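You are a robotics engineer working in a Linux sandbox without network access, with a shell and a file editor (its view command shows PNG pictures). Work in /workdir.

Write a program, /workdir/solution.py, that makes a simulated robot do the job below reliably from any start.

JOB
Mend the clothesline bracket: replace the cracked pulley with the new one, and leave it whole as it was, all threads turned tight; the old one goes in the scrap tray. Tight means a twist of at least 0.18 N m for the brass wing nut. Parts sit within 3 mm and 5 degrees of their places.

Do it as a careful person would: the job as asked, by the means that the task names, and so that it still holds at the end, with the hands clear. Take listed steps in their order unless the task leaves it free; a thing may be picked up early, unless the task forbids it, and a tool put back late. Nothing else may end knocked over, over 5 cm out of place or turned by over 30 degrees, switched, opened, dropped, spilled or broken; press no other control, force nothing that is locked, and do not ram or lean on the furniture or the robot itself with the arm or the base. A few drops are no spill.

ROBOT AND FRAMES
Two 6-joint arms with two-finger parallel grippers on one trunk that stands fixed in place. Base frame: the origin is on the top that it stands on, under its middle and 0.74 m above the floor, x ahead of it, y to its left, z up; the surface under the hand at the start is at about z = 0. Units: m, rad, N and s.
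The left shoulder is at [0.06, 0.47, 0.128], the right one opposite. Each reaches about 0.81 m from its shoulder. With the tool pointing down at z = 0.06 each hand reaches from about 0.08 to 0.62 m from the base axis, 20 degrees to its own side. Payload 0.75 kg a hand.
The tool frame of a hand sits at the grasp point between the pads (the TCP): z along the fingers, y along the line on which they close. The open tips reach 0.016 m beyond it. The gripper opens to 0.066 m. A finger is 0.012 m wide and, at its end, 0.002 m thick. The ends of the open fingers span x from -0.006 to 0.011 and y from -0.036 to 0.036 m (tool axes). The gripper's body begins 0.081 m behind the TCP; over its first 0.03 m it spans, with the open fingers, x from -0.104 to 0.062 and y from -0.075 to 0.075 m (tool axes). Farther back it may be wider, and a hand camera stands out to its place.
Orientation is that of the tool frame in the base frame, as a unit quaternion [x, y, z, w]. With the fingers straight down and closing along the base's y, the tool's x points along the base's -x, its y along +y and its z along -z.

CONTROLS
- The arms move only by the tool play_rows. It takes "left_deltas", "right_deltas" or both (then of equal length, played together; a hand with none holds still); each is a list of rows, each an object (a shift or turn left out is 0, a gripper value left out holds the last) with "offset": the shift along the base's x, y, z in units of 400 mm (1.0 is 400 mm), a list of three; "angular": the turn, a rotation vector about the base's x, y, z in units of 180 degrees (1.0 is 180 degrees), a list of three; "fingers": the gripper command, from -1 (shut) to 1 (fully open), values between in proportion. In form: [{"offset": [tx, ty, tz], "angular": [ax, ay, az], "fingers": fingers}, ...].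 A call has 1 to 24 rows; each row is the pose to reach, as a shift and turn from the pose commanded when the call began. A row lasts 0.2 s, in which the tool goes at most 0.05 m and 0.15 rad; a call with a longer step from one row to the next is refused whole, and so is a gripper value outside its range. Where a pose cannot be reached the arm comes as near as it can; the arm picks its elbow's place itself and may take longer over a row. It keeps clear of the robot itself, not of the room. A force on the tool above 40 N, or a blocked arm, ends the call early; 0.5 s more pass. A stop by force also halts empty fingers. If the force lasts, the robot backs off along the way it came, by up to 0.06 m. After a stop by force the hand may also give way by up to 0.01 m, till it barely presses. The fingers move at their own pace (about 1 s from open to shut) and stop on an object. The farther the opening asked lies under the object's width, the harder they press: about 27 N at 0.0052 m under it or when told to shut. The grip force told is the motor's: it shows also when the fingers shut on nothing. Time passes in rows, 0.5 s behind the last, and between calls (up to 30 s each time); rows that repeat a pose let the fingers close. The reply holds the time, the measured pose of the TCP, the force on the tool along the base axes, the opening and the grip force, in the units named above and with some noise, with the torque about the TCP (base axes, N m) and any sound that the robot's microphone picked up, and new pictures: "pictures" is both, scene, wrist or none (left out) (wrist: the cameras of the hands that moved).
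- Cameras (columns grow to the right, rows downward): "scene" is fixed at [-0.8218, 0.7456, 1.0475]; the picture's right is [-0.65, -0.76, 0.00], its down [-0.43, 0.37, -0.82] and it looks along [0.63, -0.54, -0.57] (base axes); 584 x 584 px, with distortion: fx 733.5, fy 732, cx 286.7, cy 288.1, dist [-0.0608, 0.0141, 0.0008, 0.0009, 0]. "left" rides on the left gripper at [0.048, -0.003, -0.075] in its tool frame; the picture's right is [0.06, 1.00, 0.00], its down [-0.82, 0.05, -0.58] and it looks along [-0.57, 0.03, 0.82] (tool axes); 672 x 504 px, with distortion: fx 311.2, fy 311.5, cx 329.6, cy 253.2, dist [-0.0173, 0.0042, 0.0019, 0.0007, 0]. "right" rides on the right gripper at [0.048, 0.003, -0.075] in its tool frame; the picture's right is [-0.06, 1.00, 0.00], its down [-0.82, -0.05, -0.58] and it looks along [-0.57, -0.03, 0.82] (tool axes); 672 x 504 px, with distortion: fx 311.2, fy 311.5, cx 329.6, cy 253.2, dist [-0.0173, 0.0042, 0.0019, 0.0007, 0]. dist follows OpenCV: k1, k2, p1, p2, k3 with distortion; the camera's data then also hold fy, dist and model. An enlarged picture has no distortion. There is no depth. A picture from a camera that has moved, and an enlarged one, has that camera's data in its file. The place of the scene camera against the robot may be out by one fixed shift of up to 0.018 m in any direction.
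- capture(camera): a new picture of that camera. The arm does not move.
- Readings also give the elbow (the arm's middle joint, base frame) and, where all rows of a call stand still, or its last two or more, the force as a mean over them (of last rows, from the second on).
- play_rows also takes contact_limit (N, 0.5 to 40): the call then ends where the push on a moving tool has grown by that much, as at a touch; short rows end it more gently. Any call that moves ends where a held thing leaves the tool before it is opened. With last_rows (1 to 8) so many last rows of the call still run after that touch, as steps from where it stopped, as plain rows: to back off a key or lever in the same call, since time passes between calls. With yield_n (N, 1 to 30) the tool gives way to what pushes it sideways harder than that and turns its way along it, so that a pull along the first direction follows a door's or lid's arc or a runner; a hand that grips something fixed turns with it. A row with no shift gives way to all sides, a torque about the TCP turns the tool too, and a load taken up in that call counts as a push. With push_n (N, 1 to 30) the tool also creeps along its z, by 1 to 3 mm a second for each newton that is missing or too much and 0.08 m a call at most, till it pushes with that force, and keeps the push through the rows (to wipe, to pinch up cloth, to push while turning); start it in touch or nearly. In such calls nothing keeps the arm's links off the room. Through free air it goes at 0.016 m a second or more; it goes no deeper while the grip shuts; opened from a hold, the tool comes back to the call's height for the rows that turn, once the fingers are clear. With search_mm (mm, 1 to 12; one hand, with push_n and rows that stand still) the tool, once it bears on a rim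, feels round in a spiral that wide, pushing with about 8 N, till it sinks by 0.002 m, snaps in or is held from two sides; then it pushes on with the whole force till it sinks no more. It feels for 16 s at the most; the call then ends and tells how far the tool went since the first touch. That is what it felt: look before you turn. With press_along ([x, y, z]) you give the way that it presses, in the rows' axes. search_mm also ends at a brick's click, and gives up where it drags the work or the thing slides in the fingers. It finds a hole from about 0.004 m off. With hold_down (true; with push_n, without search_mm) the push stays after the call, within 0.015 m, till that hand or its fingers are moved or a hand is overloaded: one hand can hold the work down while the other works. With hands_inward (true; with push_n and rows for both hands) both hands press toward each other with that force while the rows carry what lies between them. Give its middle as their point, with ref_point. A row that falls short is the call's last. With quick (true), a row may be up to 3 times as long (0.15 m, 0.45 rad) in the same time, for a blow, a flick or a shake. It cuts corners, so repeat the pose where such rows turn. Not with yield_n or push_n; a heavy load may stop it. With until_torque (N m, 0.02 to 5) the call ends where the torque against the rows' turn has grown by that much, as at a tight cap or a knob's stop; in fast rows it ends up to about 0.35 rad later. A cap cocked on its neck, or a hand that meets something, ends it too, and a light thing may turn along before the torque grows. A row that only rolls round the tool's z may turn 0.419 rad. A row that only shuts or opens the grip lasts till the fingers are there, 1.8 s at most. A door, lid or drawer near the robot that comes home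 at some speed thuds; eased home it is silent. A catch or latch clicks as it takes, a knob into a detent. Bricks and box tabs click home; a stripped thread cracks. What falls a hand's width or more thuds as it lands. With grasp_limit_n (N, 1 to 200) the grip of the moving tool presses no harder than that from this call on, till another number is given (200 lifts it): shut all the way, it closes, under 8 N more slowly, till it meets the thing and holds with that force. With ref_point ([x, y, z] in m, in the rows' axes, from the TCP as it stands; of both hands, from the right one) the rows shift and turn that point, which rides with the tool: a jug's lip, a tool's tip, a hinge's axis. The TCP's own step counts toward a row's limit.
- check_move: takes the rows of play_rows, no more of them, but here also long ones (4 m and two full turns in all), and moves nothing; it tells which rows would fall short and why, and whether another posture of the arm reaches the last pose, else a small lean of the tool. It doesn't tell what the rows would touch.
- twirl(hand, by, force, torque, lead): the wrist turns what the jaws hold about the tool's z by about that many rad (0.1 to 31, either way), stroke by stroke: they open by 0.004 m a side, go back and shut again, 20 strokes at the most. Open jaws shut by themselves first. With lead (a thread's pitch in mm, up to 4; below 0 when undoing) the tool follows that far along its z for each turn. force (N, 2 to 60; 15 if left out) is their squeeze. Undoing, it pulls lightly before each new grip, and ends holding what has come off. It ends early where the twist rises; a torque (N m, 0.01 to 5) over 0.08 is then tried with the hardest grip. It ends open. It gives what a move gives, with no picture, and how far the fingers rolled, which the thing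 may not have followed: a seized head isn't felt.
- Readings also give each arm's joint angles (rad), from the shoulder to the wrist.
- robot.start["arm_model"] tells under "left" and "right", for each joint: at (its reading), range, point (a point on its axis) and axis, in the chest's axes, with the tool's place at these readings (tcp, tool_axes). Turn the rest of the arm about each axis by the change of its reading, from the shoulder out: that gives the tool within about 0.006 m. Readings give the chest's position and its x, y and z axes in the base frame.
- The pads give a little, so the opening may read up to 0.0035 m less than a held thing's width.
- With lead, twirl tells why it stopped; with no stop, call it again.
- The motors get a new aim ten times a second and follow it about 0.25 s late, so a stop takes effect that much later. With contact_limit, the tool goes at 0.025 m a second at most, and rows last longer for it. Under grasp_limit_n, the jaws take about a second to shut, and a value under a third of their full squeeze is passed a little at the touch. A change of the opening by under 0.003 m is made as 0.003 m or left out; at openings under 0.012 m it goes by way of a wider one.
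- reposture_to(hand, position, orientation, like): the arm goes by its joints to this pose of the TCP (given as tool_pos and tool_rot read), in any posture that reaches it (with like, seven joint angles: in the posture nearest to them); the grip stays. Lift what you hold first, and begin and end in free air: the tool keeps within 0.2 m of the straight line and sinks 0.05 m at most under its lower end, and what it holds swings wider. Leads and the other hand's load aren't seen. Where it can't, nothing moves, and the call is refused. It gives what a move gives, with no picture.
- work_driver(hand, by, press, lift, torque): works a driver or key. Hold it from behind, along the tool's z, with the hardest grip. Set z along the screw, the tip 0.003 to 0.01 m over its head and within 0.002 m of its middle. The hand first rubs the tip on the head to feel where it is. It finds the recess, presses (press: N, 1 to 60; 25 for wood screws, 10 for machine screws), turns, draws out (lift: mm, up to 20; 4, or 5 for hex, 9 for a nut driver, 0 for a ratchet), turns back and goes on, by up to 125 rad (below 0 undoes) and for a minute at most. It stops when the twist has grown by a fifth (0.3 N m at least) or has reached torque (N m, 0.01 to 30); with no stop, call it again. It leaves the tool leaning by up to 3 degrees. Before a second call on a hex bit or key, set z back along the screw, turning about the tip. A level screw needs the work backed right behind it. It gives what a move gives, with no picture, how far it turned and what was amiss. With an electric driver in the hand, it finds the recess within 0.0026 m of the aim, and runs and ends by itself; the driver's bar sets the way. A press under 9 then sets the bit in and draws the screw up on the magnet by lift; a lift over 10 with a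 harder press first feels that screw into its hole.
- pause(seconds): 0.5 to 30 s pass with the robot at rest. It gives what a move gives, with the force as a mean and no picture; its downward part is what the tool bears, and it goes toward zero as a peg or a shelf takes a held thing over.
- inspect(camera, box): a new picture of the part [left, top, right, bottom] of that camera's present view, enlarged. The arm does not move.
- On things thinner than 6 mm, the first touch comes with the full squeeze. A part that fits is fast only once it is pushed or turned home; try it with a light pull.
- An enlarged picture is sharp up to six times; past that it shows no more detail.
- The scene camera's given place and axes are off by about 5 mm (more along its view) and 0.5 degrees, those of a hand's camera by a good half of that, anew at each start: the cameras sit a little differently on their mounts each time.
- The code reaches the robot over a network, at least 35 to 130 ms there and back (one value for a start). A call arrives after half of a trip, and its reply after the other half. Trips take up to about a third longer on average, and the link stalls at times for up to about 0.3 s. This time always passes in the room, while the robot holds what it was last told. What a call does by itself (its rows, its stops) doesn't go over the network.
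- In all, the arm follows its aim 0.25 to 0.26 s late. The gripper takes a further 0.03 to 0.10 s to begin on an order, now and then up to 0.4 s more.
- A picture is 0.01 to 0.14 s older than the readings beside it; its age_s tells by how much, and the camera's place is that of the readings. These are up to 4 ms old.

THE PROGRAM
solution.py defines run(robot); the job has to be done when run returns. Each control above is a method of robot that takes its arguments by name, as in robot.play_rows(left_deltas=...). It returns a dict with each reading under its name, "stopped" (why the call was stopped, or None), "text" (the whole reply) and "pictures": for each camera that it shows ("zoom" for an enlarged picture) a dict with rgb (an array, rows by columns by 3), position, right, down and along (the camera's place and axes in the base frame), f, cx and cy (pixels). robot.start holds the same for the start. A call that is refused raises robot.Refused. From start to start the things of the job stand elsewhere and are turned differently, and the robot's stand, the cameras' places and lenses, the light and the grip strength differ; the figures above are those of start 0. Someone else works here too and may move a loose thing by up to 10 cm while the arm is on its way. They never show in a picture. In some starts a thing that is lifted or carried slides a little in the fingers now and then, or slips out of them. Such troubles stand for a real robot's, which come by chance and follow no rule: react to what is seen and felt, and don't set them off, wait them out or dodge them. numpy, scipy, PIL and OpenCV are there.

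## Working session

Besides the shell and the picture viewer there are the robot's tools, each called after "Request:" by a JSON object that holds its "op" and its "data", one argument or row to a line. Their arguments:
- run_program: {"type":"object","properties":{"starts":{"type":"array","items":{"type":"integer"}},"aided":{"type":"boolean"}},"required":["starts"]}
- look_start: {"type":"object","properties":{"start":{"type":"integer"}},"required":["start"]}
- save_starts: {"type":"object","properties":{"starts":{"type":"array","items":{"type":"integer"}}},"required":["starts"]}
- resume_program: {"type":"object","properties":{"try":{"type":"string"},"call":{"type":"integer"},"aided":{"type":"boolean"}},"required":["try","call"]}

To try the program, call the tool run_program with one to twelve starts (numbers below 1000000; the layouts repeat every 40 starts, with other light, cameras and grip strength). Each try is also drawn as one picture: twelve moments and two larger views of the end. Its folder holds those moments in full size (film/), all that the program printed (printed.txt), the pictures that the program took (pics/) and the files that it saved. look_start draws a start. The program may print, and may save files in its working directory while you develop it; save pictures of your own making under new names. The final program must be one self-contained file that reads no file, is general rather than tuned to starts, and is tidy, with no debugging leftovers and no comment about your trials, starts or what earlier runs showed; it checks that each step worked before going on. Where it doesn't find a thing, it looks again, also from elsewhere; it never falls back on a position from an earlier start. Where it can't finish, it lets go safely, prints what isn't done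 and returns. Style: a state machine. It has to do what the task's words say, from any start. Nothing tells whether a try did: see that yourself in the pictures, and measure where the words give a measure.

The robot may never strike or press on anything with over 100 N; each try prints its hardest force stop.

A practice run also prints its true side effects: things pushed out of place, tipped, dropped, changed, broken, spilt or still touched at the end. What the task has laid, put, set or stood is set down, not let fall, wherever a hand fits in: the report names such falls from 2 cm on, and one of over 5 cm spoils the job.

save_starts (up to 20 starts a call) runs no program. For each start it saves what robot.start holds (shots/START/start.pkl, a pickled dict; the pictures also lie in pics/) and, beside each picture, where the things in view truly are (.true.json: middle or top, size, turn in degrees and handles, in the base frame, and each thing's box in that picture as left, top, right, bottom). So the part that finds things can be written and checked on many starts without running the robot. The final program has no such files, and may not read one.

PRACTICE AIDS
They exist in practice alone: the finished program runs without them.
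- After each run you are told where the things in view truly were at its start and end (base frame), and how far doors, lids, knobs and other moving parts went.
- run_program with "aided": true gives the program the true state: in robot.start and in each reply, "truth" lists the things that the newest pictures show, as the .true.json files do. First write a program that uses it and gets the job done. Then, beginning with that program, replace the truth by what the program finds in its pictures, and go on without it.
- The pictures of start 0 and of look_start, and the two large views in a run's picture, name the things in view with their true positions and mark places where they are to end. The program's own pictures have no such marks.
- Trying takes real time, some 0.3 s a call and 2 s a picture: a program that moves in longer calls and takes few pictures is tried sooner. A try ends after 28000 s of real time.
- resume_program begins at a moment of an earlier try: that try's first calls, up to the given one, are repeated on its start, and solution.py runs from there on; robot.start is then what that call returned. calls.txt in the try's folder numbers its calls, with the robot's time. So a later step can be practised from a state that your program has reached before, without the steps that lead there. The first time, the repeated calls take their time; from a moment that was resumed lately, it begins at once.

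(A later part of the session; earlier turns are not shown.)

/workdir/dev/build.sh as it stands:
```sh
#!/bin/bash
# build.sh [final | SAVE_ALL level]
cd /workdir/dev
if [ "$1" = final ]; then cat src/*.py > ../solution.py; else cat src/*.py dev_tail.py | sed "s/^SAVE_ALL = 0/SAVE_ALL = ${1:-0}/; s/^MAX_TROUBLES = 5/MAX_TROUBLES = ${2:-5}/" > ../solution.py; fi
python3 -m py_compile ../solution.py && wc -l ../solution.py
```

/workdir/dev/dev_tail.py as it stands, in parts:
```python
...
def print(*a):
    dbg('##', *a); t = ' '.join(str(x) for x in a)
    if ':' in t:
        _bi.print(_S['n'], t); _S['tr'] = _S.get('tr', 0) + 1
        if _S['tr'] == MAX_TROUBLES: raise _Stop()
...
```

```bash
cd /workdir/dev; cp -r src src_ctx7a; ./build.sh final; cat dev_tail.py | head -150; cat scan.py; cat tv.py
```

```text
1541 ../solution.py


# ---- development instrumentation (not part of the final program) ----
import pickle as _pk, time as _time, builtins as _bi, os as _os
np.set_printoptions(precision=4, suppress=True, linewidth=250)
_LOG = open('dbg.txt', 'w'); _S = {'n': 0, 't': 0, 'truth': None, 'shot': 0, 'last': None, 'pic': None}
def dbg(*a): _bi.print('%4d %6.1f' % (_S['n'], _S['t']), *a, file=_LOG, flush=True)
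class _Stop(Exception): pass
def print(*a):
    dbg('##', *a); t = ' '.join(str(x) for x in a)
    if ':' in t:
        _bi.print(_S['n'], t); _S['tr'] = _S.get('tr', 0) + 1
        if _S['tr'] == MAX_TROUBLES: raise _Stop()
MAX_TROUBLES = 5
def _mm(v): return (np.asarray(v) * 1e3).round(1).tolist()
class _Rec:
    def __init__(s, robot): s._r = robot; s.start = robot.start; s.Refused = robot.Refused
    def __getattr__(s, name):
        f = getattr(s._r, name)
        def call(**k):
            _S['n'] += 1
            try: r = f(**k)
            except s.Refused as e: dbg('   REFUSED', name, str(e)[:200]); raise
            _S['t'] = r.get('time', _S['t'])
            if _S['t'] > 2700: dbg('## TIME'); raise _Stop()
            if name == 'capture': _S['truth'] = r.get('truth'); _S['pic'] = list(r['pictures'].values())[0]
            if name == 'check_move' and 'fall short' in r['text']: dbg('   check:', r['text'][:400])
            if name == 'play_rows':
                h = 'left' if 'left_deltas' in k else 'right'
                x = [l for l in r['text'].split('\n') if not l.startswith(('left_', 'right_', 'chest', 'time', 'truth', 'stops so')) and 'joints allow' not in l]
                o = {a: b for a, b in k.items() if 'deltas' not in a and a != 'press_along'}
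                if x or o or np.linalg.norm(r[h + '_force']) > 22: dbg('   play', h, len(k[h + '_deltas']), o, _mm(r[h + '_tool_pos']), 'F', r[h + '_force'], 'Tz', r[h + '_torque'][2], 'w', r[h + '_width'], [l[:110] for l in x] or '')
            return r
        return call
def _true(th, pose):
    key = {'wing nut': 'brass wing nut', 'new pulley': 'pulley'}.get(th.name, th.name)
    T = [t for t in _S['truth'] or [] if t['name'] == key and 'centre' in t]
    if not T or pose is None: return ''
    t = min(T, key=lambda t: np.linalg.norm(t['centre'] - pose[:3, 3])); c = apply(pose, UP * th.kind.height / 2)
    return 'TRUE %s y%d t%d err %s' % (_mm(t['centre']), t['yaw'], t['tilt'], _mm(c - t['centre']))
def _p(pose): return 'None' if pose is None else '%s y%.0f t%.1f' % (_mm(pose[:3, 3]), np.degrees(yaw_of(pose)), np.degrees(min(tilt_of(pose), np.pi - tilt_of(pose))))
def _save(view, body, pose, held, tag, ok):
    if not hasattr(view, 'pic') or (ok and not _os.environ.get('ALL') and not SAVE_ALL): return
    pic = view.pic; K = np.eye(3); K[:2, :2] = np.diag(view.focus); K[:2, 2] = view.centre
    name = 'v%04d_%s%s' % (view.n, tag, '' if ok else '_FAIL')
    im = cv2.undistort(np.ascontiguousarray(pic['rgb']), K, np.array(pic['dist'], float))[..., ::-1].copy()
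    for c, P, p, n in view.outline(body, pose, held):
        for a, b in zip(p, view.edges(c.colour, p, n, 2)): cv2.circle(im, (int(round(a[0])), int(round(a[1]))), 0, (255, 255, 0) if abs(b) < 1.2 else (255, 0, 255), -1)
    cv2.imwrite(name + '.jpg', im, [1, 92])
    _pk.dump(dict(pic=pic if not ok else None, gains=view.arm.gains, pose=view.pose, tool=view.tool, below=[([tuple(p) for p in b], w) for b, w in view.below], above=[([tuple(p) for p in b], w) for b, w in view.above], body=[tuple(p) for p in body], where=pose, held=held), open(name + '.pkl', 'wb'))
def _wrap(cls, name):
    def deco(g):
        f = getattr(cls, name); raw = cls.__dict__[name]
        h = lambda *a, **k: g(f, *a, **k)
        h.__name__ = name
        setattr(cls, name, staticmethod(h) if isinstance(raw, staticmethod) else h)
    return deco
@_wrap(Arm, 'view')
def _(f, s, picture=None):
    v = f(s, picture); v.pic = picture or _S['pic']; v.n = _S['n']; return v
@_wrap(View, 'fit')
def _(f, s, *a, **k):
    r = f(s, *a, **k); _S['fit'] = '%.2f/%d' % (r.support, r.edges); _S['fits'] = _S.get('fits', []) + [_S['fit']]; return r
@_wrap(Room, 'align')
def _(f, s, view):
    a = view.arm; b = inverse(s.bracket) @ a.where(view.joints); _S['fits'] = []; ok = f(s, view)
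    e = gap(inverse(s.bracket) @ a.where(view.joints), b)
    dbg('   align', a.side, ok, _S['fits'], _mm(e[:3]), np.degrees(e[3:]).round(1).tolist())
    if SAVE_ALL > 1: s.furnish(view, s.assembly()[1], bracket=False); _save(view, s.assembly()[0], s.bracket, False, 'align', True)
    return ok
@_wrap(Room, 'follow')
def _(f, s, view, th):
    b = th.pose; _S['fits'] = []; ok = f(s, view, th)
    dbg('  follow', th.name, ok, _S['fits'], _p(th.pose), 'd', _mm(th.pose[:3, 3] - b[:3, 3]), 'tool', _mm(apply(inverse(view.tool), th.pose[:3, 3])), _true(th, th.pose)); _save(view, th.kind.body, th.pose, False, 'follow', ok); return ok
@_wrap(Room, 'search')
def _(f, s, views, th):
    _S['fits'] = []; ok = f(s, views, th); dbg('  search', th.name, ok, _S['fits'][:8], _p(th.pose), _true(th, th.pose))
    if len(views) == 1 and th.pose is not None: _save(views[0], th.kind.body, th.pose, False, 'search', ok)
    return ok
@_wrap(Room, 'measure_hold')
def _(f, s, view, th):
    _S['fits'] = []; ok = f(s, view, th); w = view.tool @ th.in_hand
    dbg('  hold', th.name, ok, _S['fits'], _p(th.in_hand), 'w', view.width, 'at', _p(w), _true(th, w)); _save(view, th.kind.body, w, True, 'hold', ok); return ok
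@_wrap(Job, 'watch_load')
def _(f, s, arm):
    o = f(s, arm); dbg('   offset', _mm(o)); return o
@_wrap(Arm, 'settle')
def _(f, s, pose, *a):
    n = _S['n']; f(s, pose, *a); dbg('   settle', _S['n'] - n, _p(pose), _mm(s.pose[:3, 3] - pose[:3, 3]), 'F', s.force.tolist())
@_wrap(Arm, 'twist')
def _(f, s, pivot, angle, *a, **k):
    r = f(s, pivot, angle, *a, **k); dbg('   twist %.2f' % angle, 'Tz', s.torque[2], 'F', s.force.tolist(), 'w', s.width, 'j7 %.2f' % s.joints[5]); return r
@_wrap(Arm, 'shift')
def _(f, s, d, *a, **k):
    p = s.pose[:3, 3]; r = f(s, d, *a, **k); dbg('   shift', _mm(d), '->', _mm(s.pose[:3, 3] - p), 'F', s.force.tolist(), 'w', s.width, r); return r
@_wrap(Arm, 'rise')
def _(f, s, h):
    p = s.pose; f(s, h); dbg('   rise', 'in tool axes', _mm(apply(inverse(p), s.pose[:3, 3])), 'F', s.force.tolist())
for _n in ('transfer', 'put', 'strokes', 'drag'):
    @_wrap(Planner, _n)
    def _(f, s, *a, _n=_n):
        t = _time.process_time(); m = f(s, *a); dbg(' plan', _n, 'none' if m.arm is None else '%s %.2f %s %s' % (m.arm.side, m.cost, _p(m.pose), m.way.round(2)), '%.1fs' % (_time.process_time() - t)); return m
@_wrap(Planner, 'route')
def _(f, s, arm, pose):
    t = _time.process_time(); r = f(s, arm, pose); dbg('  route', arm.side, [(arm.where(q)[:3, 3] * 1e3).round().astype(int).tolist() for q in r], '%.1fs' % (_time.process_time() - t)); return r
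SAVE_ALL = 0
def run(robot):
    job = Job(_Rec(robot))
    try: job.run()
    except _Stop: pass
    except Exception:
        import traceback; dbg(traceback.format_exc()); _bi.print(traceback.format_exc()[-600:])
    dbg('bracket', _p(job.room.bracket), [a.slack for a in job.arms])
    _bi.print('calls', _S['n'], 'time', _S['t'])
import sys, re, glob, numpy as np
# scan.py RUN : slides in the hand, things that moved, big errors, put costs
for f in sorted(glob.glob(f'/workdir/runs/{sys.argv[1]}_start*/dbg.txt')):
    out, last, state, true = [], None, '', {}
    for l in open(f):
        n = l.split()[0] if l.strip() else ''
        if '##' in l: state = l.split('##')[1].strip()[:14]; last = None
        m = re.search(r'hold (.*?) True .*?\] \[(.*?)\] y(\S+) t(\S+)', l)
        if m:
            p = np.array(eval(m[2])); t = float(m[4])
            if last is not None and (np.linalg.norm(p - last[0]) > 2.0 or abs(t - last[1]) > 5): out.append(f'slide@{n} {m[1][:6]} {(p - last[0]).round(1).tolist()} t{t - last[1]:.0f}')
            last = p, t
        if re.search(r'(hold|follow) .* False', l): out.append(f"FAIL@{n} {l.split()[2]} {l.split()[3]}")
        m = re.search(r'(follow|search|hold) (.*?) (True|False) .*TRUE \[(.*?)\].*err \[(.*?)\]', l)
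        if m:
            e = np.array(eval(m[5])); c = np.array(eval(m[4]))
            if m[3] == 'True' and np.linalg.norm(e) > 18: out.append(f'ERR@{n} {m[2][:6]} {e.round().tolist()}')
            if m[1] != 'hold' and m[2] != 'wing nut' and true.get(m[2]) is not None and np.linalg.norm(c - true[m[2]]) > 15: out.append(f'moved@{n} {m[2][:7]} {(c - true[m[2]]).round().tolist()}')
            true[m[2]] = c if m[1] != 'hold' else None
        m = re.search(r'settle \d .*? t\S+ \[(.*?)\] F \[(.*?)\]', l)
        if m and np.linalg.norm(eval(m[1])) > 4: out.append(f'bump@{n} {state} [{m[1]}]')
    print(f.split('/')[-2], '; '.join(out[:14]))
# offline test helpers
import pickle, glob, time, sys, json
for f in ('00_head', '10_shapes', '20_sight', '30_arm', '40_room'): exec(open(f'/workdir/dev/src/{f}.py').read())
np.set_printoptions(precision=4, suppress=True, linewidth=200)
def loadpic(path):
    d = pickle.load(open(f'/workdir/runs/{path}.pkl', 'rb')); d['pic']['rgb'] = cv2.imread(f'/workdir/runs/{path}.png')[..., ::-1].copy(); return d
def toolpose(l, h): return frame(Rotation.from_quat(l[h + '_tool_rot']).as_matrix(), l[h + '_tool_pos'])
def draw(v, pic, items, held=False):
    K = np.eye(3); K[:2, :2] = np.diag(v.focus); K[:2, 2] = v.centre
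    im = cv2.undistort(pic['rgb'], K, np.array(pic.get('dist', [0] * 5), float))[..., ::-1].copy()
    for body, pose in items:
        for c, P, p, n in v.outline(body, pose, held):
            o = v.edges(c.colour, p, n, 2)
            for a, b in zip(p, o): im[int(round(a[1])), int(round(a[0]))] = (255, 255, 0) if abs(b) < 1.2 else (255, 0, 255)
    return im
def loadfail(path):
    d = pickle.load(open(f'/workdir/runs/{path}.pkl', 'rb')); v = View(d['pic'], d['gains']); v.pose, v.tool = d['pose'], d['tool']
    P = lambda b: [Part(*p) for p in b]
    v.below = [(P(b), w) for b, w in d['below']]; v.above = [(P(b), w) for b, w in d['above']]; v.pic = d['pic']
    return v, P(d['body']), d['where'], d['held'], d
def undist(v, pic, gains=np.ones(3)):
    K = np.eye(3); K[:2, :2] = np.diag(v.focus); K[:2, 2] = v.centre
    return np.clip(cv2.undistort(np.ascontiguousarray(pic['rgb']), K, np.array(pic.get('dist', [0] * 5), float)) * gains, 0, 255).astype(np.uint8)
def crop(im, c, r=60, k=4):
    p = np.pad(im, [(r, r), (r, r)] + [(0, 0)] * (im.ndim - 2)); x, y = np.clip(np.round(c).astype(int), 0, [im.shape[1], im.shape[0]])
    return cv2.resize(p[y:y + 2 * r, x:x + 2 * r], None, fx=k, fy=k, interpolation=cv2.INTER_NEAREST)
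```

Request:
{"op": "run_program", "data": {
  "starts": [214,216,217,219,220,228,229,231,235,237,238,239]
}}

```text
start 214: the program ran to its end; ended at 1827 s after 858 calls; force stops 0; side effects: none; picture: runs/029_start214/film.png
truly, at the start (base frame, m): pulley middle [0.195, -0.015, 0.068], turned -90.0 degrees; pulley middle [0.293, -0.192, 0.009], turned -73.0 degrees; pulley middle [0.195, -0.195, 0.068], turned -90.0 degrees; keeper bar middle [0.195, -0.105, 0.083], turned -90.0 degrees; brass wing nut middle [0.195, -0.015, 0.099], turned -90.0 degrees; brass wing nut middle [0.195, -0.195, 0.099], turned -90.0 degrees; cracked pulley middle [0.195, -0.105, 0.068], turned -90.0 degrees; scrap tray top [0.23, 0.195, 0.004], turned -86.0 degrees; leaflet middle [0.493, -0.128, 0.133], turned -75.0 degrees; scrap tray middle [0.23, 0.195, 0.014], turned -86.0 degrees
truly, at the end (base frame, m): pulley middle [0.195, -0.016, 0.068], turned -90.0 degrees; pulley middle [0.195, -0.105, 0.068], turned -14.0 degrees; pulley middle [0.195, -0.194, 0.068], turned -90.0 degrees; keeper bar middle [0.195, -0.104, 0.083], turned -90.0 degrees; brass wing nut middle [0.195, -0.015, 0.099], turned -125.0 degrees; brass wing nut middle [0.195, -0.195, 0.099], turned 46.0 degrees; cracked pulley middle [0.225, 0.201, 0.013], turned -173.0 degrees; scrap tray top [0.229, 0.199, 0.004], turned -86.0 degrees; scrap tray middle [0.229, 0.199, 0.014], turned -86.0 degrees; leaflet middle [0.493, -0.128, 0.133], turned -75.0 degrees
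unscrew wing nut
unscrew wing nut
lay_aside keeper bar
scrap cracked pulley
mount new pulley
mount new pulley
mount keeper bar
mount wing nut
mount wing nut
mount wing nut
tighten wing nut
tighten wing nut
inspect 
Done: the bracket is mended.

start 216: the program ran to its end; ended at 1712 s after 857 calls; force stops 0; side effects: none; picture: runs/029_start216/film.png
truly, at the start (base frame, m): pulley middle [0.195, -0.015, 0.068], turned -90.0 degrees; pulley middle [0.247, -0.375, 0.009], turned 115.0 degrees; pulley middle [0.195, -0.195, 0.068], turned -90.0 degrees; keeper bar middle [0.195, -0.105, 0.083], turned -90.0 degrees; brass wing nut middle [0.195, -0.015, 0.099], turned -90.0 degrees; brass wing nut middle [0.195, -0.195, 0.099], turned -90.0 degrees; cracked pulley middle [0.195, -0.105, 0.068], turned -90.0 degrees; scrap tray top [0.23, 0.195, 0.004], turned -86.0 degrees; leaflet middle [0.435, -0.107, 0.133], turned -87.0 degrees; scrap tray middle [0.23, 0.195, 0.014], turned -86.0 degrees
truly, at the end (base frame, m): pulley middle [0.195, -0.015, 0.068], turned -90.0 degrees; pulley middle [0.195, -0.105, 0.068], turned -163.0 degrees; pulley middle [0.195, -0.195, 0.068], turned -90.0 degrees; keeper bar middle [0.196, -0.106, 0.083], turned -90.0 degrees; brass wing nut middle [0.195, -0.015, 0.099], turned -128.0 degrees; brass wing nut middle [0.195, -0.195, 0.099], turned 48.0 degrees; cracked pulley middle [0.23, 0.197, 0.013], turned -172.0 degrees; scrap tray top [0.23, 0.195, 0.004], turned -86.0 degrees; scrap tray middle [0.23, 0.195, 0.014], turned -86.0 degrees; leaflet middle [0.454, -0.105, 0.133], turned -83.0 degrees
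unscrew wing nut
unscrew wing nut
lay_aside keeper bar
scrap cracked pulley
mount new pulley
mount new pulley
mount keeper bar
mount wing nut
mount wing nut
tighten wing nut
tighten wing nut
inspect 
Done: the bracket is mended.

start 217: the program ran to its end; ended at 1911 s after 914 calls; force stops 0; side effects: none; picture: runs/029_start217/film.png
truly, at the start (base frame, m): pulley middle [0.195, -0.015, 0.068], turned -90.0 degrees; pulley middle [0.299, -0.315, 0.009], turned 139.0 degrees; pulley middle [0.195, -0.195, 0.068], turned -90.0 degrees; keeper bar middle [0.195, -0.105, 0.083], turned -90.0 degrees; brass wing nut middle [0.195, -0.015, 0.099], turned -90.0 degrees; brass wing nut middle [0.195, -0.195, 0.099], turned -90.0 degrees; cracked pulley middle [0.195, -0.105, 0.068], turned -90.0 degrees; scrap tray top [0.23, 0.195, 0.004], turned -86.0 degrees; scrap tray middle [0.23, 0.195, 0.014], turned -86.0 degrees; leaflet middle [0.521, -0.034, 0.133], turned -110.0 degrees
truly, at the end (base frame, m): pulley middle [0.195, -0.015, 0.068], turned -90.0 degrees; pulley middle [0.195, -0.105, 0.068], turned 68.0 degrees; pulley middle [0.195, -0.195, 0.068], turned -90.0 degrees; keeper bar middle [0.195, -0.105, 0.083], turned -90.0 degrees; brass wing nut middle [0.195, -0.015, 0.099], turned -128.0 degrees; brass wing nut middle [0.195, -0.195, 0.099], turned 49.0 degrees; cracked pulley middle [0.229, 0.199, 0.013], turned -175.0 degrees; scrap tray top [0.23, 0.195, 0.004], turned -86.0 degrees; scrap tray middle [0.23, 0.195, 0.014], turned -86.0 degrees
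unscrew wing nut
unscrew wing nut
lay_aside keeper bar
scrap cracked pulley
mount new pulley
mount new pulley
mount keeper bar
mount wing nut
mount wing nut
tighten wing nut
tighten wing nut
inspect 
Done: the bracket is mended.

start 219: the program ran to its end; ended at 1966 s after 932 calls; force stops 0; side effects: none; picture: runs/029_start219/film.png
truly, at the start (base frame, m): pulley middle [0.195, -0.015, 0.068], turned -90.0 degrees; pulley middle [0.234, -0.436, 0.009], turned -57.0 degrees; pulley middle [0.195, -0.195, 0.068], turned -90.0 degrees; keeper bar middle [0.195, -0.105, 0.083], turned -90.0 degrees; brass wing nut middle [0.195, -0.015, 0.099], turned -90.0 degrees; brass wing nut middle [0.195, -0.195, 0.099], turned -90.0 degrees; cracked pulley middle [0.195, -0.105, 0.068], turned -90.0 degrees; scrap tray top [0.23, 0.195, 0.004], turned -86.0 degrees; scrap tray middle [0.23, 0.195, 0.014], turned -86.0 degrees; leaflet middle [0.55, -0.033, 0.133], turned -81.0 degrees
truly, at the end (base frame, m): pulley middle [0.195, -0.015, 0.068], turned -90.0 degrees; pulley middle [0.195, -0.105, 0.068], turned -148.0 degrees; pulley middle [0.195, -0.195, 0.068], turned -90.0 degrees; keeper bar middle [0.195, -0.106, 0.083], turned -90.0 degrees; brass wing nut middle [0.195, -0.015, 0.099], turned -128.0 degrees; brass wing nut middle [0.195, -0.195, 0.099], turned 51.0 degrees; cracked pulley middle [0.228, 0.201, 0.013], turned -174.0 degrees; scrap tray top [0.23, 0.197, 0.004], turned -86.0 degrees; scrap tray middle [0.23, 0.197, 0.014], turned -86.0 degrees
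unscrew wing nut
unscrew wing nut
lay_aside keeper bar
scrap cracked pulley
mount new pulley
mount keeper bar
mount wing nut
mount wing nut
mount wing nut
tighten wing nut
tighten wing nut
inspect 
Done: the bracket is mended.

start 220: the program ran to its end; ended at 1764 s after 881 calls; force stops 0; side effects: none; picture: runs/029_start220/film.png
truly, at the start (base frame, m): pulley middle [0.295, -0.015, 0.068], turned -90.0 degrees; pulley middle [0.189, -0.351, 0.009], turned 42.0 degrees; pulley middle [0.295, -0.195, 0.068], turned -90.0 degrees; keeper bar middle [0.295, -0.105, 0.083], turned -90.0 degrees; brass wing nut middle [0.295, -0.015, 0.099], turned -90.0 degrees; brass wing nut middle [0.295, -0.195, 0.099], turned -90.0 degrees; cracked pulley middle [0.295, -0.105, 0.068], turned -90.0 degrees; scrap tray top [0.33, 0.195, 0.004], turned -86.0 degrees; scrap tray middle [0.33, 0.195, 0.014], turned -86.0 degrees; leaflet middle [0.584, -0.013, 0.133], turned -79.0 degrees
truly, at the end (base frame, m): pulley middle [0.295, -0.015, 0.068], turned -90.0 degrees; pulley middle [0.295, -0.104, 0.068], turned 117.0 degrees; pulley middle [0.295, -0.195, 0.068], turned -90.0 degrees; keeper bar middle [0.295, -0.105, 0.083], turned -90.0 degrees; brass wing nut middle [0.295, -0.015, 0.099], turned 52.0 degrees; brass wing nut middle [0.295, -0.195, 0.099], turned 47.0 degrees; cracked pulley middle [0.33, 0.196, 0.013], turned 5.0 degrees; scrap tray top [0.33, 0.196, 0.004], turned -86.0 degrees; scrap tray middle [0.33, 0.196, 0.014], turned -86.0 degrees
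unscrew wing nut
unscrew wing nut
lay_aside keeper bar
scrap cracked pulley
mount new pulley
mount new pulley
mount keeper bar
mount wing nut
mount wing nut
tighten wing nut
tighten wing nut
inspect 
Done: the bracket is mended.

start 228: the program ran to its end; ended at 1754 s after 840 calls; force stops 0; side effects: none; picture: runs/029_start228/film.png
truly, at the start (base frame, m): pulley middle [0.195, -0.015, 0.068], turned -90.0 degrees; pulley middle [0.316, -0.228, 0.009], turned 140.0 degrees; pulley middle [0.195, -0.195, 0.068], turned -90.0 degrees; keeper bar middle [0.195, -0.105, 0.083], turned -90.0 degrees; brass wing nut middle [0.195, -0.015, 0.099], turned -90.0 degrees; brass wing nut middle [0.195, -0.195, 0.099], turned -90.0 degrees; cracked pulley middle [0.195, -0.105, 0.068], turned -90.0 degrees; scrap tray top [0.23, 0.195, 0.004], turned -86.0 degrees; scrap tray middle [0.23, 0.195, 0.014], turned -86.0 degrees; leaflet middle [0.54, -0.093, 0.133], turned -78.0 degrees
truly, at the end (base frame, m): pulley middle [0.195, -0.015, 0.068], turned -90.0 degrees; pulley middle [0.195, -0.105, 0.068], turned -136.0 degrees; pulley middle [0.195, -0.195, 0.068], turned -90.0 degrees; keeper bar middle [0.196, -0.106, 0.083], turned -90.0 degrees; brass wing nut middle [0.195, -0.015, 0.099], turned -126.0 degrees; brass wing nut middle [0.195, -0.195, 0.099], turned 38.0 degrees; cracked pulley middle [0.225, 0.2, 0.013], turned -174.0 degrees; scrap tray top [0.229, 0.2, 0.004], turned -86.0 degrees; scrap tray middle [0.229, 0.2, 0.014], turned -86.0 degrees
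unscrew wing nut
unscrew wing nut
lay_aside keeper bar
scrap cracked pulley
mount new pulley
mount keeper bar
mount wing nut
mount wing nut
tighten wing nut
tighten wing nut
inspect 
Done: the bracket is mended.

start 229: the program ran to its end; ended at 2039 s after 934 calls; force stops 0; side effects: none; picture: runs/029_start229/film.png
truly, at the start (base frame, m): pulley middle [0.195, -0.015, 0.068], turned -90.0 degrees; pulley middle [0.152, -0.345, 0.009], turned -13.0 degrees; pulley middle [0.195, -0.195, 0.068], turned -90.0 degrees; keeper bar middle [0.195, -0.105, 0.083], turned -90.0 degrees; brass wing nut middle [0.195, -0.015, 0.099], turned -90.0 degrees; brass wing nut middle [0.195, -0.195, 0.099], turned -90.0 degrees; cracked pulley middle [0.195, -0.105, 0.068], turned -90.0 degrees; scrap tray top [0.23, 0.195, 0.004], turned -86.0 degrees; leaflet middle [0.457, -0.045, 0.133], turned -102.0 degrees; scrap tray middle [0.23, 0.195, 0.014], turned -86.0 degrees
truly, at the end (base frame, m): pulley middle [0.195, -0.015, 0.068], turned -90.0 degrees; pulley middle [0.195, -0.105, 0.068], turned 28.0 degrees; pulley middle [0.195, -0.195, 0.068], turned -90.0 degrees; keeper bar middle [0.196, -0.105, 0.083], turned -90.0 degrees; brass wing nut middle [0.195, -0.015, 0.099], turned -127.0 degrees; brass wing nut middle [0.195, -0.195, 0.099], turned 49.0 degrees; cracked pulley middle [0.233, 0.194, 0.013], turned 178.0 degrees; scrap tray top [0.23, 0.195, 0.004], turned -86.0 degrees; scrap tray middle [0.23, 0.195, 0.014], turned -86.0 degrees
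unscrew wing nut
unscrew wing nut
lay_aside keeper bar
scrap cracked pulley
mount new pulley
mount new pulley
mount keeper bar
mount wing nut
mount wing nut
tighten wing nut
tighten wing nut
inspect 
Done: the bracket is mended.

start 231: the program ran to its end; ended at 1882 s after 900 calls; force stops 0; side effects: none; picture: runs/029_start231/film.png
truly, at the start (base frame, m): pulley middle [0.195, -0.015, 0.068], turned -90.0 degrees; pulley middle [0.297, -0.059, 0.009], turned -90.0 degrees; pulley middle [0.195, -0.195, 0.068], turned -90.0 degrees; keeper bar middle [0.195, -0.105, 0.083], turned -90.0 degrees; brass wing nut middle [0.195, -0.015, 0.099], turned -90.0 degrees; brass wing nut middle [0.195, -0.195, 0.099], turned -90.0 degrees; cracked pulley middle [0.195, -0.105, 0.068], turned -90.0 degrees; scrap tray top [0.23, 0.195, 0.004], turned -86.0 degrees; scrap tray middle [0.23, 0.195, 0.014], turned -86.0 degrees; leaflet middle [0.526, -0.066, 0.133], turned -72.0 degrees
truly, at the end (base frame, m): pulley middle [0.195, -0.015, 0.068], turned -90.0 degrees; pulley middle [0.195, -0.105, 0.068], turned -88.0 degrees; pulley middle [0.195, -0.194, 0.068], turned -90.0 degrees; keeper bar middle [0.195, -0.105, 0.083], turned -90.0 degrees; brass wing nut middle [0.195, -0.015, 0.099], turned -129.0 degrees; brass wing nut middle [0.195, -0.195, 0.099], turned 49.0 degrees; cracked pulley middle [0.23, 0.201, 0.013], turned -167.0 degrees; scrap tray top [0.23, 0.199, 0.004], turned -86.0 degrees; scrap tray middle [0.23, 0.199, 0.014], turned -86.0 degrees
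unscrew wing nut
unscrew wing nut
lay_aside keeper bar
scrap cracked pulley
mount new pulley
mount new pulley
mount keeper bar
mount wing nut
mount wing nut
mount wing nut
mount wing nut
tighten wing nut
tighten wing nut
inspect 
Done: the bracket is mended.

start 235: the program ran to its end; ended at 1992 s after 940 calls; force stops 0; side effects: none; picture: runs/029_start235/film.png
truly, at the start (base frame, m): pulley middle [0.295, -0.015, 0.068], turned -90.0 degrees; pulley middle [0.188, 0.025, 0.009], turned 173.0 degrees; pulley middle [0.295, -0.195, 0.068], turned -90.0 degrees; keeper bar middle [0.295, -0.105, 0.083], turned -90.0 degrees; brass wing nut middle [0.295, -0.015, 0.099], turned -90.0 degrees; brass wing nut middle [0.295, -0.195, 0.099], turned -90.0 degrees; cracked pulley middle [0.295, -0.105, 0.068], turned -90.0 degrees; scrap tray top [0.33, 0.195, 0.004], turned -86.0 degrees; scrap tray middle [0.33, 0.195, 0.014], turned -86.0 degrees; leaflet middle [0.59, -0.065, 0.133], turned -103.0 degrees
truly, at the end (base frame, m): pulley middle [0.295, -0.015, 0.068], turned -90.0 degrees; pulley middle [0.296, -0.105, 0.068], turned -119.0 degrees; pulley middle [0.295, -0.195, 0.068], turned -90.0 degrees; keeper bar middle [0.295, -0.104, 0.083], turned -90.0 degrees; brass wing nut middle [0.295, -0.015, 0.099], turned 52.0 degrees; brass wing nut middle [0.295, -0.195, 0.099], turned 52.0 degrees; cracked pulley middle [0.328, 0.203, 0.013], turned 7.0 degrees; scrap tray top [0.329, 0.2, 0.004], turned -86.0 degrees; scrap tray middle [0.329, 0.2, 0.014], turned -86.0 degrees
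unscrew wing nut
unscrew wing nut
lay_aside keeper bar
scrap cracked pulley
mount new pulley
mount keeper bar
mount wing nut
mount wing nut
tighten wing nut
tighten wing nut
inspect 
Done: the bracket is mended.

start 237: the program ran to its end; ended at 1914 s after 928 calls; force stops 0; side effects: none; picture: runs/029_start237/film.png
truly, at the start (base frame, m): pulley middle [0.295, -0.015, 0.068], turned -90.0 degrees; pulley middle [0.11, -0.001, 0.009], turned 149.0 degrees; pulley middle [0.295, -0.195, 0.068], turned -90.0 degrees; keeper bar middle [0.295, -0.105, 0.083], turned -90.0 degrees; brass wing nut middle [0.295, -0.015, 0.099], turned -90.0 degrees; brass wing nut middle [0.295, -0.195, 0.099], turned -90.0 degrees; cracked pulley middle [0.295, -0.105, 0.068], turned -90.0 degrees; scrap tray top [0.33, 0.195, 0.004], turned -86.0 degrees; scrap tray middle [0.33, 0.195, 0.014], turned -86.0 degrees; leaflet middle [0.552, -0.226, 0.133], turned -75.0 degrees
truly, at the end (base frame, m): pulley middle [0.295, -0.015, 0.068], turned -90.0 degrees; pulley middle [0.295, -0.104, 0.068], turned 106.0 degrees; pulley middle [0.295, -0.195, 0.068], turned -90.0 degrees; keeper bar middle [0.295, -0.105, 0.083], turned -90.0 degrees; brass wing nut middle [0.295, -0.015, 0.099], turned 52.0 degrees; brass wing nut middle [0.295, -0.195, 0.099], turned 49.0 degrees; cracked pulley middle [0.329, 0.2, 0.013], turned 7.0 degrees; scrap tray top [0.33, 0.197, 0.004], turned -86.0 degrees; scrap tray middle [0.33, 0.197, 0.014], turned -86.0 degrees; leaflet middle [0.552, -0.226, 0.133], turned -75.0 degrees
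unscrew wing nut
unscrew wing nut
lay_aside keeper bar
scrap cracked pulley
mount new pulley
mount keeper bar
mount keeper bar
mount: no hand can get at the keeper bar
find keeper bar
mount keeper bar
mount wing nut
mount wing nut
tighten wing nut
tighten wing nut
inspect 
Done: the bracket is mended.

start 238: the program ran to its end; ended at 1769 s after 885 calls; force stops 0; side effects: none; picture: runs/029_start238/film.png
truly, at the start (base frame, m): pulley middle [0.195, -0.015, 0.068], turned -90.0 degrees; pulley middle [0.046, -0.296, 0.009], turned 179.0 degrees; pulley middle [0.195, -0.195, 0.068], turned -90.0 degrees; keeper bar middle [0.195, -0.105, 0.083], turned -90.0 degrees; brass wing nut middle [0.195, -0.015, 0.099], turned -90.0 degrees; brass wing nut middle [0.195, -0.195, 0.099], turned -90.0 degrees; cracked pulley middle [0.195, -0.105, 0.068], turned -90.0 degrees; scrap tray top [0.23, 0.195, 0.004], turned -86.0 degrees; leaflet middle [0.478, -0.198, 0.133], turned -80.0 degrees; scrap tray middle [0.23, 0.195, 0.014], turned -86.0 degrees
truly, at the end (base frame, m): pulley middle [0.195, -0.015, 0.068], turned -90.0 degrees; pulley middle [0.195, -0.105, 0.068], turned -177.0 degrees; pulley middle [0.195, -0.195, 0.068], turned -90.0 degrees; keeper bar middle [0.195, -0.105, 0.083], turned -90.0 degrees; brass wing nut middle [0.195, -0.015, 0.099], turned -129.0 degrees; brass wing nut middle [0.195, -0.195, 0.099], turned 65.0 degrees; cracked pulley middle [0.229, 0.2, 0.013], turned -177.0 degrees; scrap tray top [0.23, 0.195, 0.004], turned -86.0 degrees; scrap tray middle [0.23, 0.195, 0.014], turned -86.0 degrees; leaflet middle [0.478, -0.198, 0.133], turned -80.0 degrees
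unscrew wing nut
unscrew wing nut
lay_aside keeper bar
scrap cracked pulley
mount new pulley
mount new pulley
mount keeper bar
mount keeper bar
mount keeper bar
mount wing nut
mount wing nut
tighten wing nut
tighten wing nut
inspect 
Done: the bracket is mended.

start 239: the program ran to its end; ended at 1835 s after 872 calls; force stops 0; side effects: none; picture: runs/029_start239/film.png
truly, at the start (base frame, m): pulley middle [0.195, -0.015, 0.068], turned -90.0 degrees; pulley middle [0.052, -0.305, 0.009], turned 56.0 degrees; pulley middle [0.195, -0.195, 0.068], turned -90.0 degrees; keeper bar middle [0.195, -0.105, 0.083], turned -90.0 degrees; brass wing nut middle [0.195, -0.015, 0.099], turned -90.0 degrees; brass wing nut middle [0.195, -0.195, 0.099], turned -90.0 degrees; cracked pulley middle [0.195, -0.105, 0.068], turned -90.0 degrees; scrap tray top [0.23, 0.195, 0.004], turned -86.0 degrees; scrap tray middle [0.23, 0.195, 0.014], turned -86.0 degrees; leaflet middle [0.54, -0.059, 0.133], turned -101.0 degrees
truly, at the end (base frame, m): pulley middle [0.195, -0.015, 0.068], turned -90.0 degrees; pulley middle [0.195, -0.105, 0.068], turned 44.0 degrees; pulley middle [0.195, -0.195, 0.068], turned -90.0 degrees; keeper bar middle [0.195, -0.106, 0.083], turned -90.0 degrees; brass wing nut middle [0.195, -0.015, 0.099], turned -140.0 degrees; brass wing nut middle [0.195, -0.195, 0.099], turned 52.0 degrees; cracked pulley middle [0.231, 0.197, 0.013], turned -172.0 degrees; scrap tray top [0.23, 0.195, 0.004], turned -86.0 degrees; scrap tray middle [0.23, 0.195, 0.014], turned -86.0 degrees
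unscrew wing nut
unscrew wing nut
lay_aside keeper bar
scrap cracked pulley
mount new pulley
mount new pulley
mount keeper bar
mount wing nut
mount wing nut
tighten wing nut
tighten wing nut
inspect 
Done: the bracket is mended.
```

View /workdir/runs/029_start216/film.png

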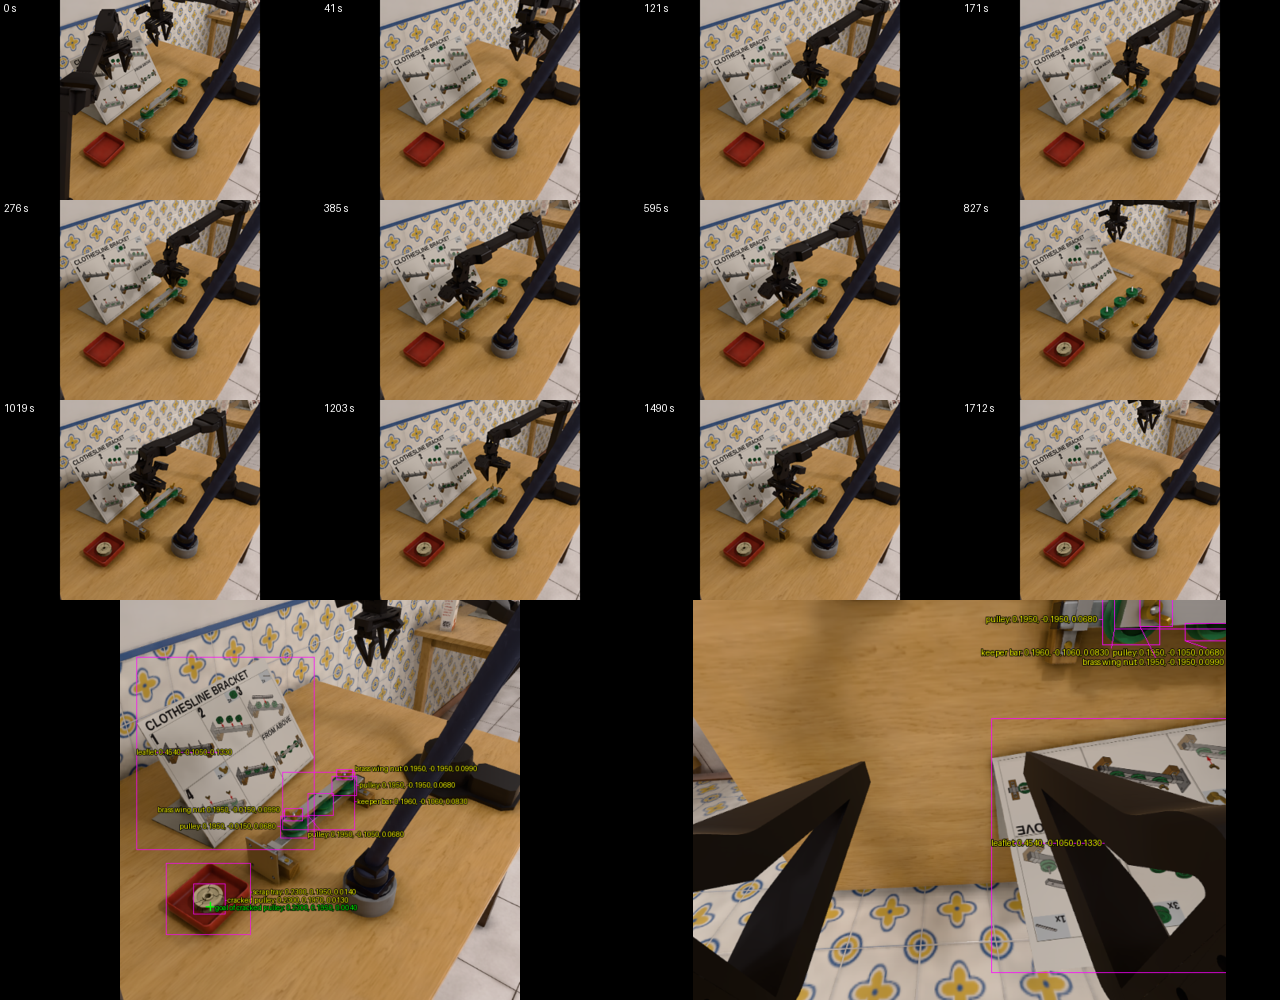

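```bash
cd /workdir/runs/029_start238; ls; tail -60 calls.txt | cut -c1-260; ls pics | tail -3
```

```text
calls.txt
film
film.png
pics
printed.txt
solution.py
826 1696.3 s play_rows
827 1696.3 s capture
828 1698.7 s play_rows
829 1702.4 s play_rows
830 1703.2 s play_rows
831 1704.0 s play_rows
832 1704.8 s play_rows
833 1705.5 s play_rows
834 1706.3 s play_rows
835 1707.1 s play_rows
836 1707.9 s play_rows
837 1708.7 s play_rows
838 1709.5 s play_rows
839 1711.3 s play_rows
840 1712.9 s play_rows
841 1712.9 s capture
842 1713.7 s check_move
843 1714.1 s check_move
844 1716.4 s play_rows
845 1716.4 s capture
846 1721.3 s play_rows
847 1724.7 s play_rows
848 1728.1 s play_rows
849 1728.2 s capture
850 1732.7 s play_rows
851 1736.1 s play_rows
852 1736.2 s capture
853 1738.5 s play_rows
854 1740.5 s play_rows
855 1741.3 s play_rows
856 1742.1 s play_rows
857 1742.9 s play_rows
858 1743.7 s play_rows
859 1745.1 s play_rows
860 1746.7 s play_rows
861 1746.9 s check_move
862 1747.3 s check_move
863 1749.3 s play_rows
864 1749.4 s capture
865 1750.1 s check_move
866 1750.6 s check_move
867 1752.9 s play_rows
868 1753.0 s capture
869 1753.6 s check_move
870 1754.2 s check_move
871 1756.4 s play_rows
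872 1756.5 s capture
873 1757.3 s check_move
874 1757.9 s check_move
875 1760.8 s play_rows
876 1761.4 s check_move
877 1763.8 s play_rows
878 1763.9 s capture
879 1764.5 s check_move
880 1764.9 s check_move
881 1765.7 s play_rows
882 1765.8 s capture
883 1766.6 s check_move
884 1769.0 s play_rows
885 1769.3 s check_move
940_left.png
944_left.json
944_left.png
```

```bash
cd /workdir/runs/029_start216; ls film; python3 - <<'E'
import cv2, glob, numpy as np
fs = sorted(glob.glob('film/*'))
ims = [cv2.imread(f) for f in fs]
print([i.shape for i in ims])
ref = cv2.cvtColor(ims[1], cv2.COLOR_BGR2GRAY)
h, w = ref.shape
k = w / 200
x0, y0, x1, y1 = [int(v * k) for v in (15, 55, 45, 95)]
t = ref[y0:y1, x0:x1]
for f, im in zip(fs, ims):
    if im.shape[:2] != ref.shape: continue
    g = cv2.cvtColor(im, cv2.COLOR_BGR2GRAY)
    r = cv2.matchTemplate(g, t, cv2.TM_CCOEFF_NORMED); _, m, _, p = cv2.minMaxLoc(r)
    print(f, round(m, 2), p[0] - x0, p[1] - y0)
E
cat ../../dev/dev_drop.py; grep -h "twist -0.06" /workdir/runs/027_start*/dbg.txt | head -0; ls /workdir/runs | tail -32 | tr '\n' ' '
```

```text
00_0s.png
01_41s.png
02_121s.png
03_171s.png
04_276s.png
05_385s.png
06_595s.png
07_827s.png
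08_1019s.png
09_1203s.png
10_1490s.png
11_1712s.png
[(400, 640, 3), (400, 640, 3), (400, 640, 3), (400, 640, 3), (400, 640, 3), (400, 640, 3), (400, 640, 3), (400, 640, 3), (400, 640, 3), (400, 640, 3), (400, 640, 3), (400, 640, 3)]
film/00_0s.png 0.96 0 -159
film/01_41s.png 1.0 0 0
film/02_121s.png 1.0 0 0
film/03_171s.png 1.0 0 0
film/04_276s.png 1.0 0 0
film/05_385s.png 1.0 0 0
film/06_595s.png 1.0 0 0
film/07_827s.png 1.0 0 0
film/08_1019s.png 1.0 0 0
film/09_1203s.png 1.0 0 0
film/10_1490s.png 1.0 0 0
film/11_1712s.png 1.0 0 0

# ---- dev: collect pictures of fallen things
_R = np.random.default_rng()
def _truth_of(th, near, seen):
    key = {'wing nut': 'brass wing nut', 'new pulley': 'pulley'}.get(th.name, th.name)
    T = [t for t in _S['truth'] or [] if t['name'] == key and 'centre' in t and all(np.linalg.norm(np.subtract(t['centre'], s)) > 0.006 for s in seen)]
    return min(T, key=lambda t: np.linalg.norm(t['centre'] - near)) if T else None
_SEEN = []
def _drop(job, arm, th, length):
    room = job.room
    off = np.r_[_R.normal(0, 0.003, 2), length + _R.uniform(0.005, 0.03)]
    arm.settle(shifted(level(arm.pose @ th.in_hand), room.seat_of(th)[:3, 3] + off - (arm.pose @ th.in_hand)[:3, 3]) @ inverse(th.in_hand), 0.003)
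    off = job.watch_load(arm)
    near = th.pose[:3, 3].copy(); last = th.pose.copy()
    arm.let_go(0.066); th.place = None; arm.rise(0.04)
    seen = _SEEN + [np.array(t['centre']) for t in _S['truth'] if t['name'] == 'pulley' and abs(t['centre'][2] - 0.068) < 0.002 and np.linalg.norm(t['centre'][:2] - room.bracket[:2, 3]) > 0.05]
    if th is room.nuts[0]: seen = seen + [np.array(t['centre']) for t in _S['truth'] if t['name'] == 'brass wing nut' and np.linalg.norm(t['centre'][:2] - near[:2]) > 0.1]
    t = None
    for k in range(3):
        if k and t is None: break
        v = job.look_at(last if not k else at(*t['centre'][:2]), 0.2 if not k else max(t['centre'][2] + 0.085, 0.12) + 0.03 * (k == 1))
        if v is None: continue
        t = _truth_of(th, near, seen) or t
        room.furnish(v, [th])
        _pk.dump(dict(pic=v.pic, gains=v.arm.gains, pose=v.pose, tool=v.tool, below=[([tuple(p) for p in b], w) for b, w in v.below], above=[([tuple(p) for p in b], w) for b, w in v.above], body=[tuple(p) for p in th.kind.body], where=last, held=False, truth=t, name=th.name, bracket=room.bracket), open('d%04d_%s_%d.pkl' % (_S['n'], th.name.split()[0], k), 'wb'))
    _bi.print('DROP', th.name, _mm(off), '->', t and (_mm(np.array(t['centre']) - room.bracket[:3, 3]), t['yaw'], t['tilt']))
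    if t: _SEEN.append(np.array(t['centre']))
    th.place = 'tray' if th is room.old else 'table'; th.pose = at(-0.3, 0.69)
    if th is not room.nuts[0] and th is not room.nuts[1] and (not t or t['centre'][2] > 0.04) or th is room.new: raise _Stop()
@_wrap(Job, 'set_aside')
def _(f, s, arm, th, arms=None):
    if th in s.room.nuts: return _drop(s, arm, th, 0.0145)
    if th is s.room.bar and _R.random() < 0.4: return _drop(s, arm, th, 0.0245)
    return f(s, arm, th, arms)
@_wrap(Job, 'scrap')
def _(f, s):
    arm = s.pick(s.room.old, [])
    if arm: _drop(s, arm, s.room.old, 0.027)
    return s.decide
@_wrap(Job, 'thread')
def _(f, s, arm, th, pose, length, rest):
    s.travel(arm, shifted(pose, UP * (length + 0.03))); s.watch_load(arm); _drop(s, arm, th, length)
027_start42 027_start45 027_start46 027_start47 027_start48 027_start49 027_start50 027_start51 028_start106 028_start112 028_start41 028_start42 028_start45 028_start46 028_start47 028_start48 028_start49 028_start50 028_start51 028_start92 029_start214 029_start216 029_start217 029_start219 029_start220 029_start228 029_start229 029_start231 029_start235 029_start237 029_start238 029_start239 
```

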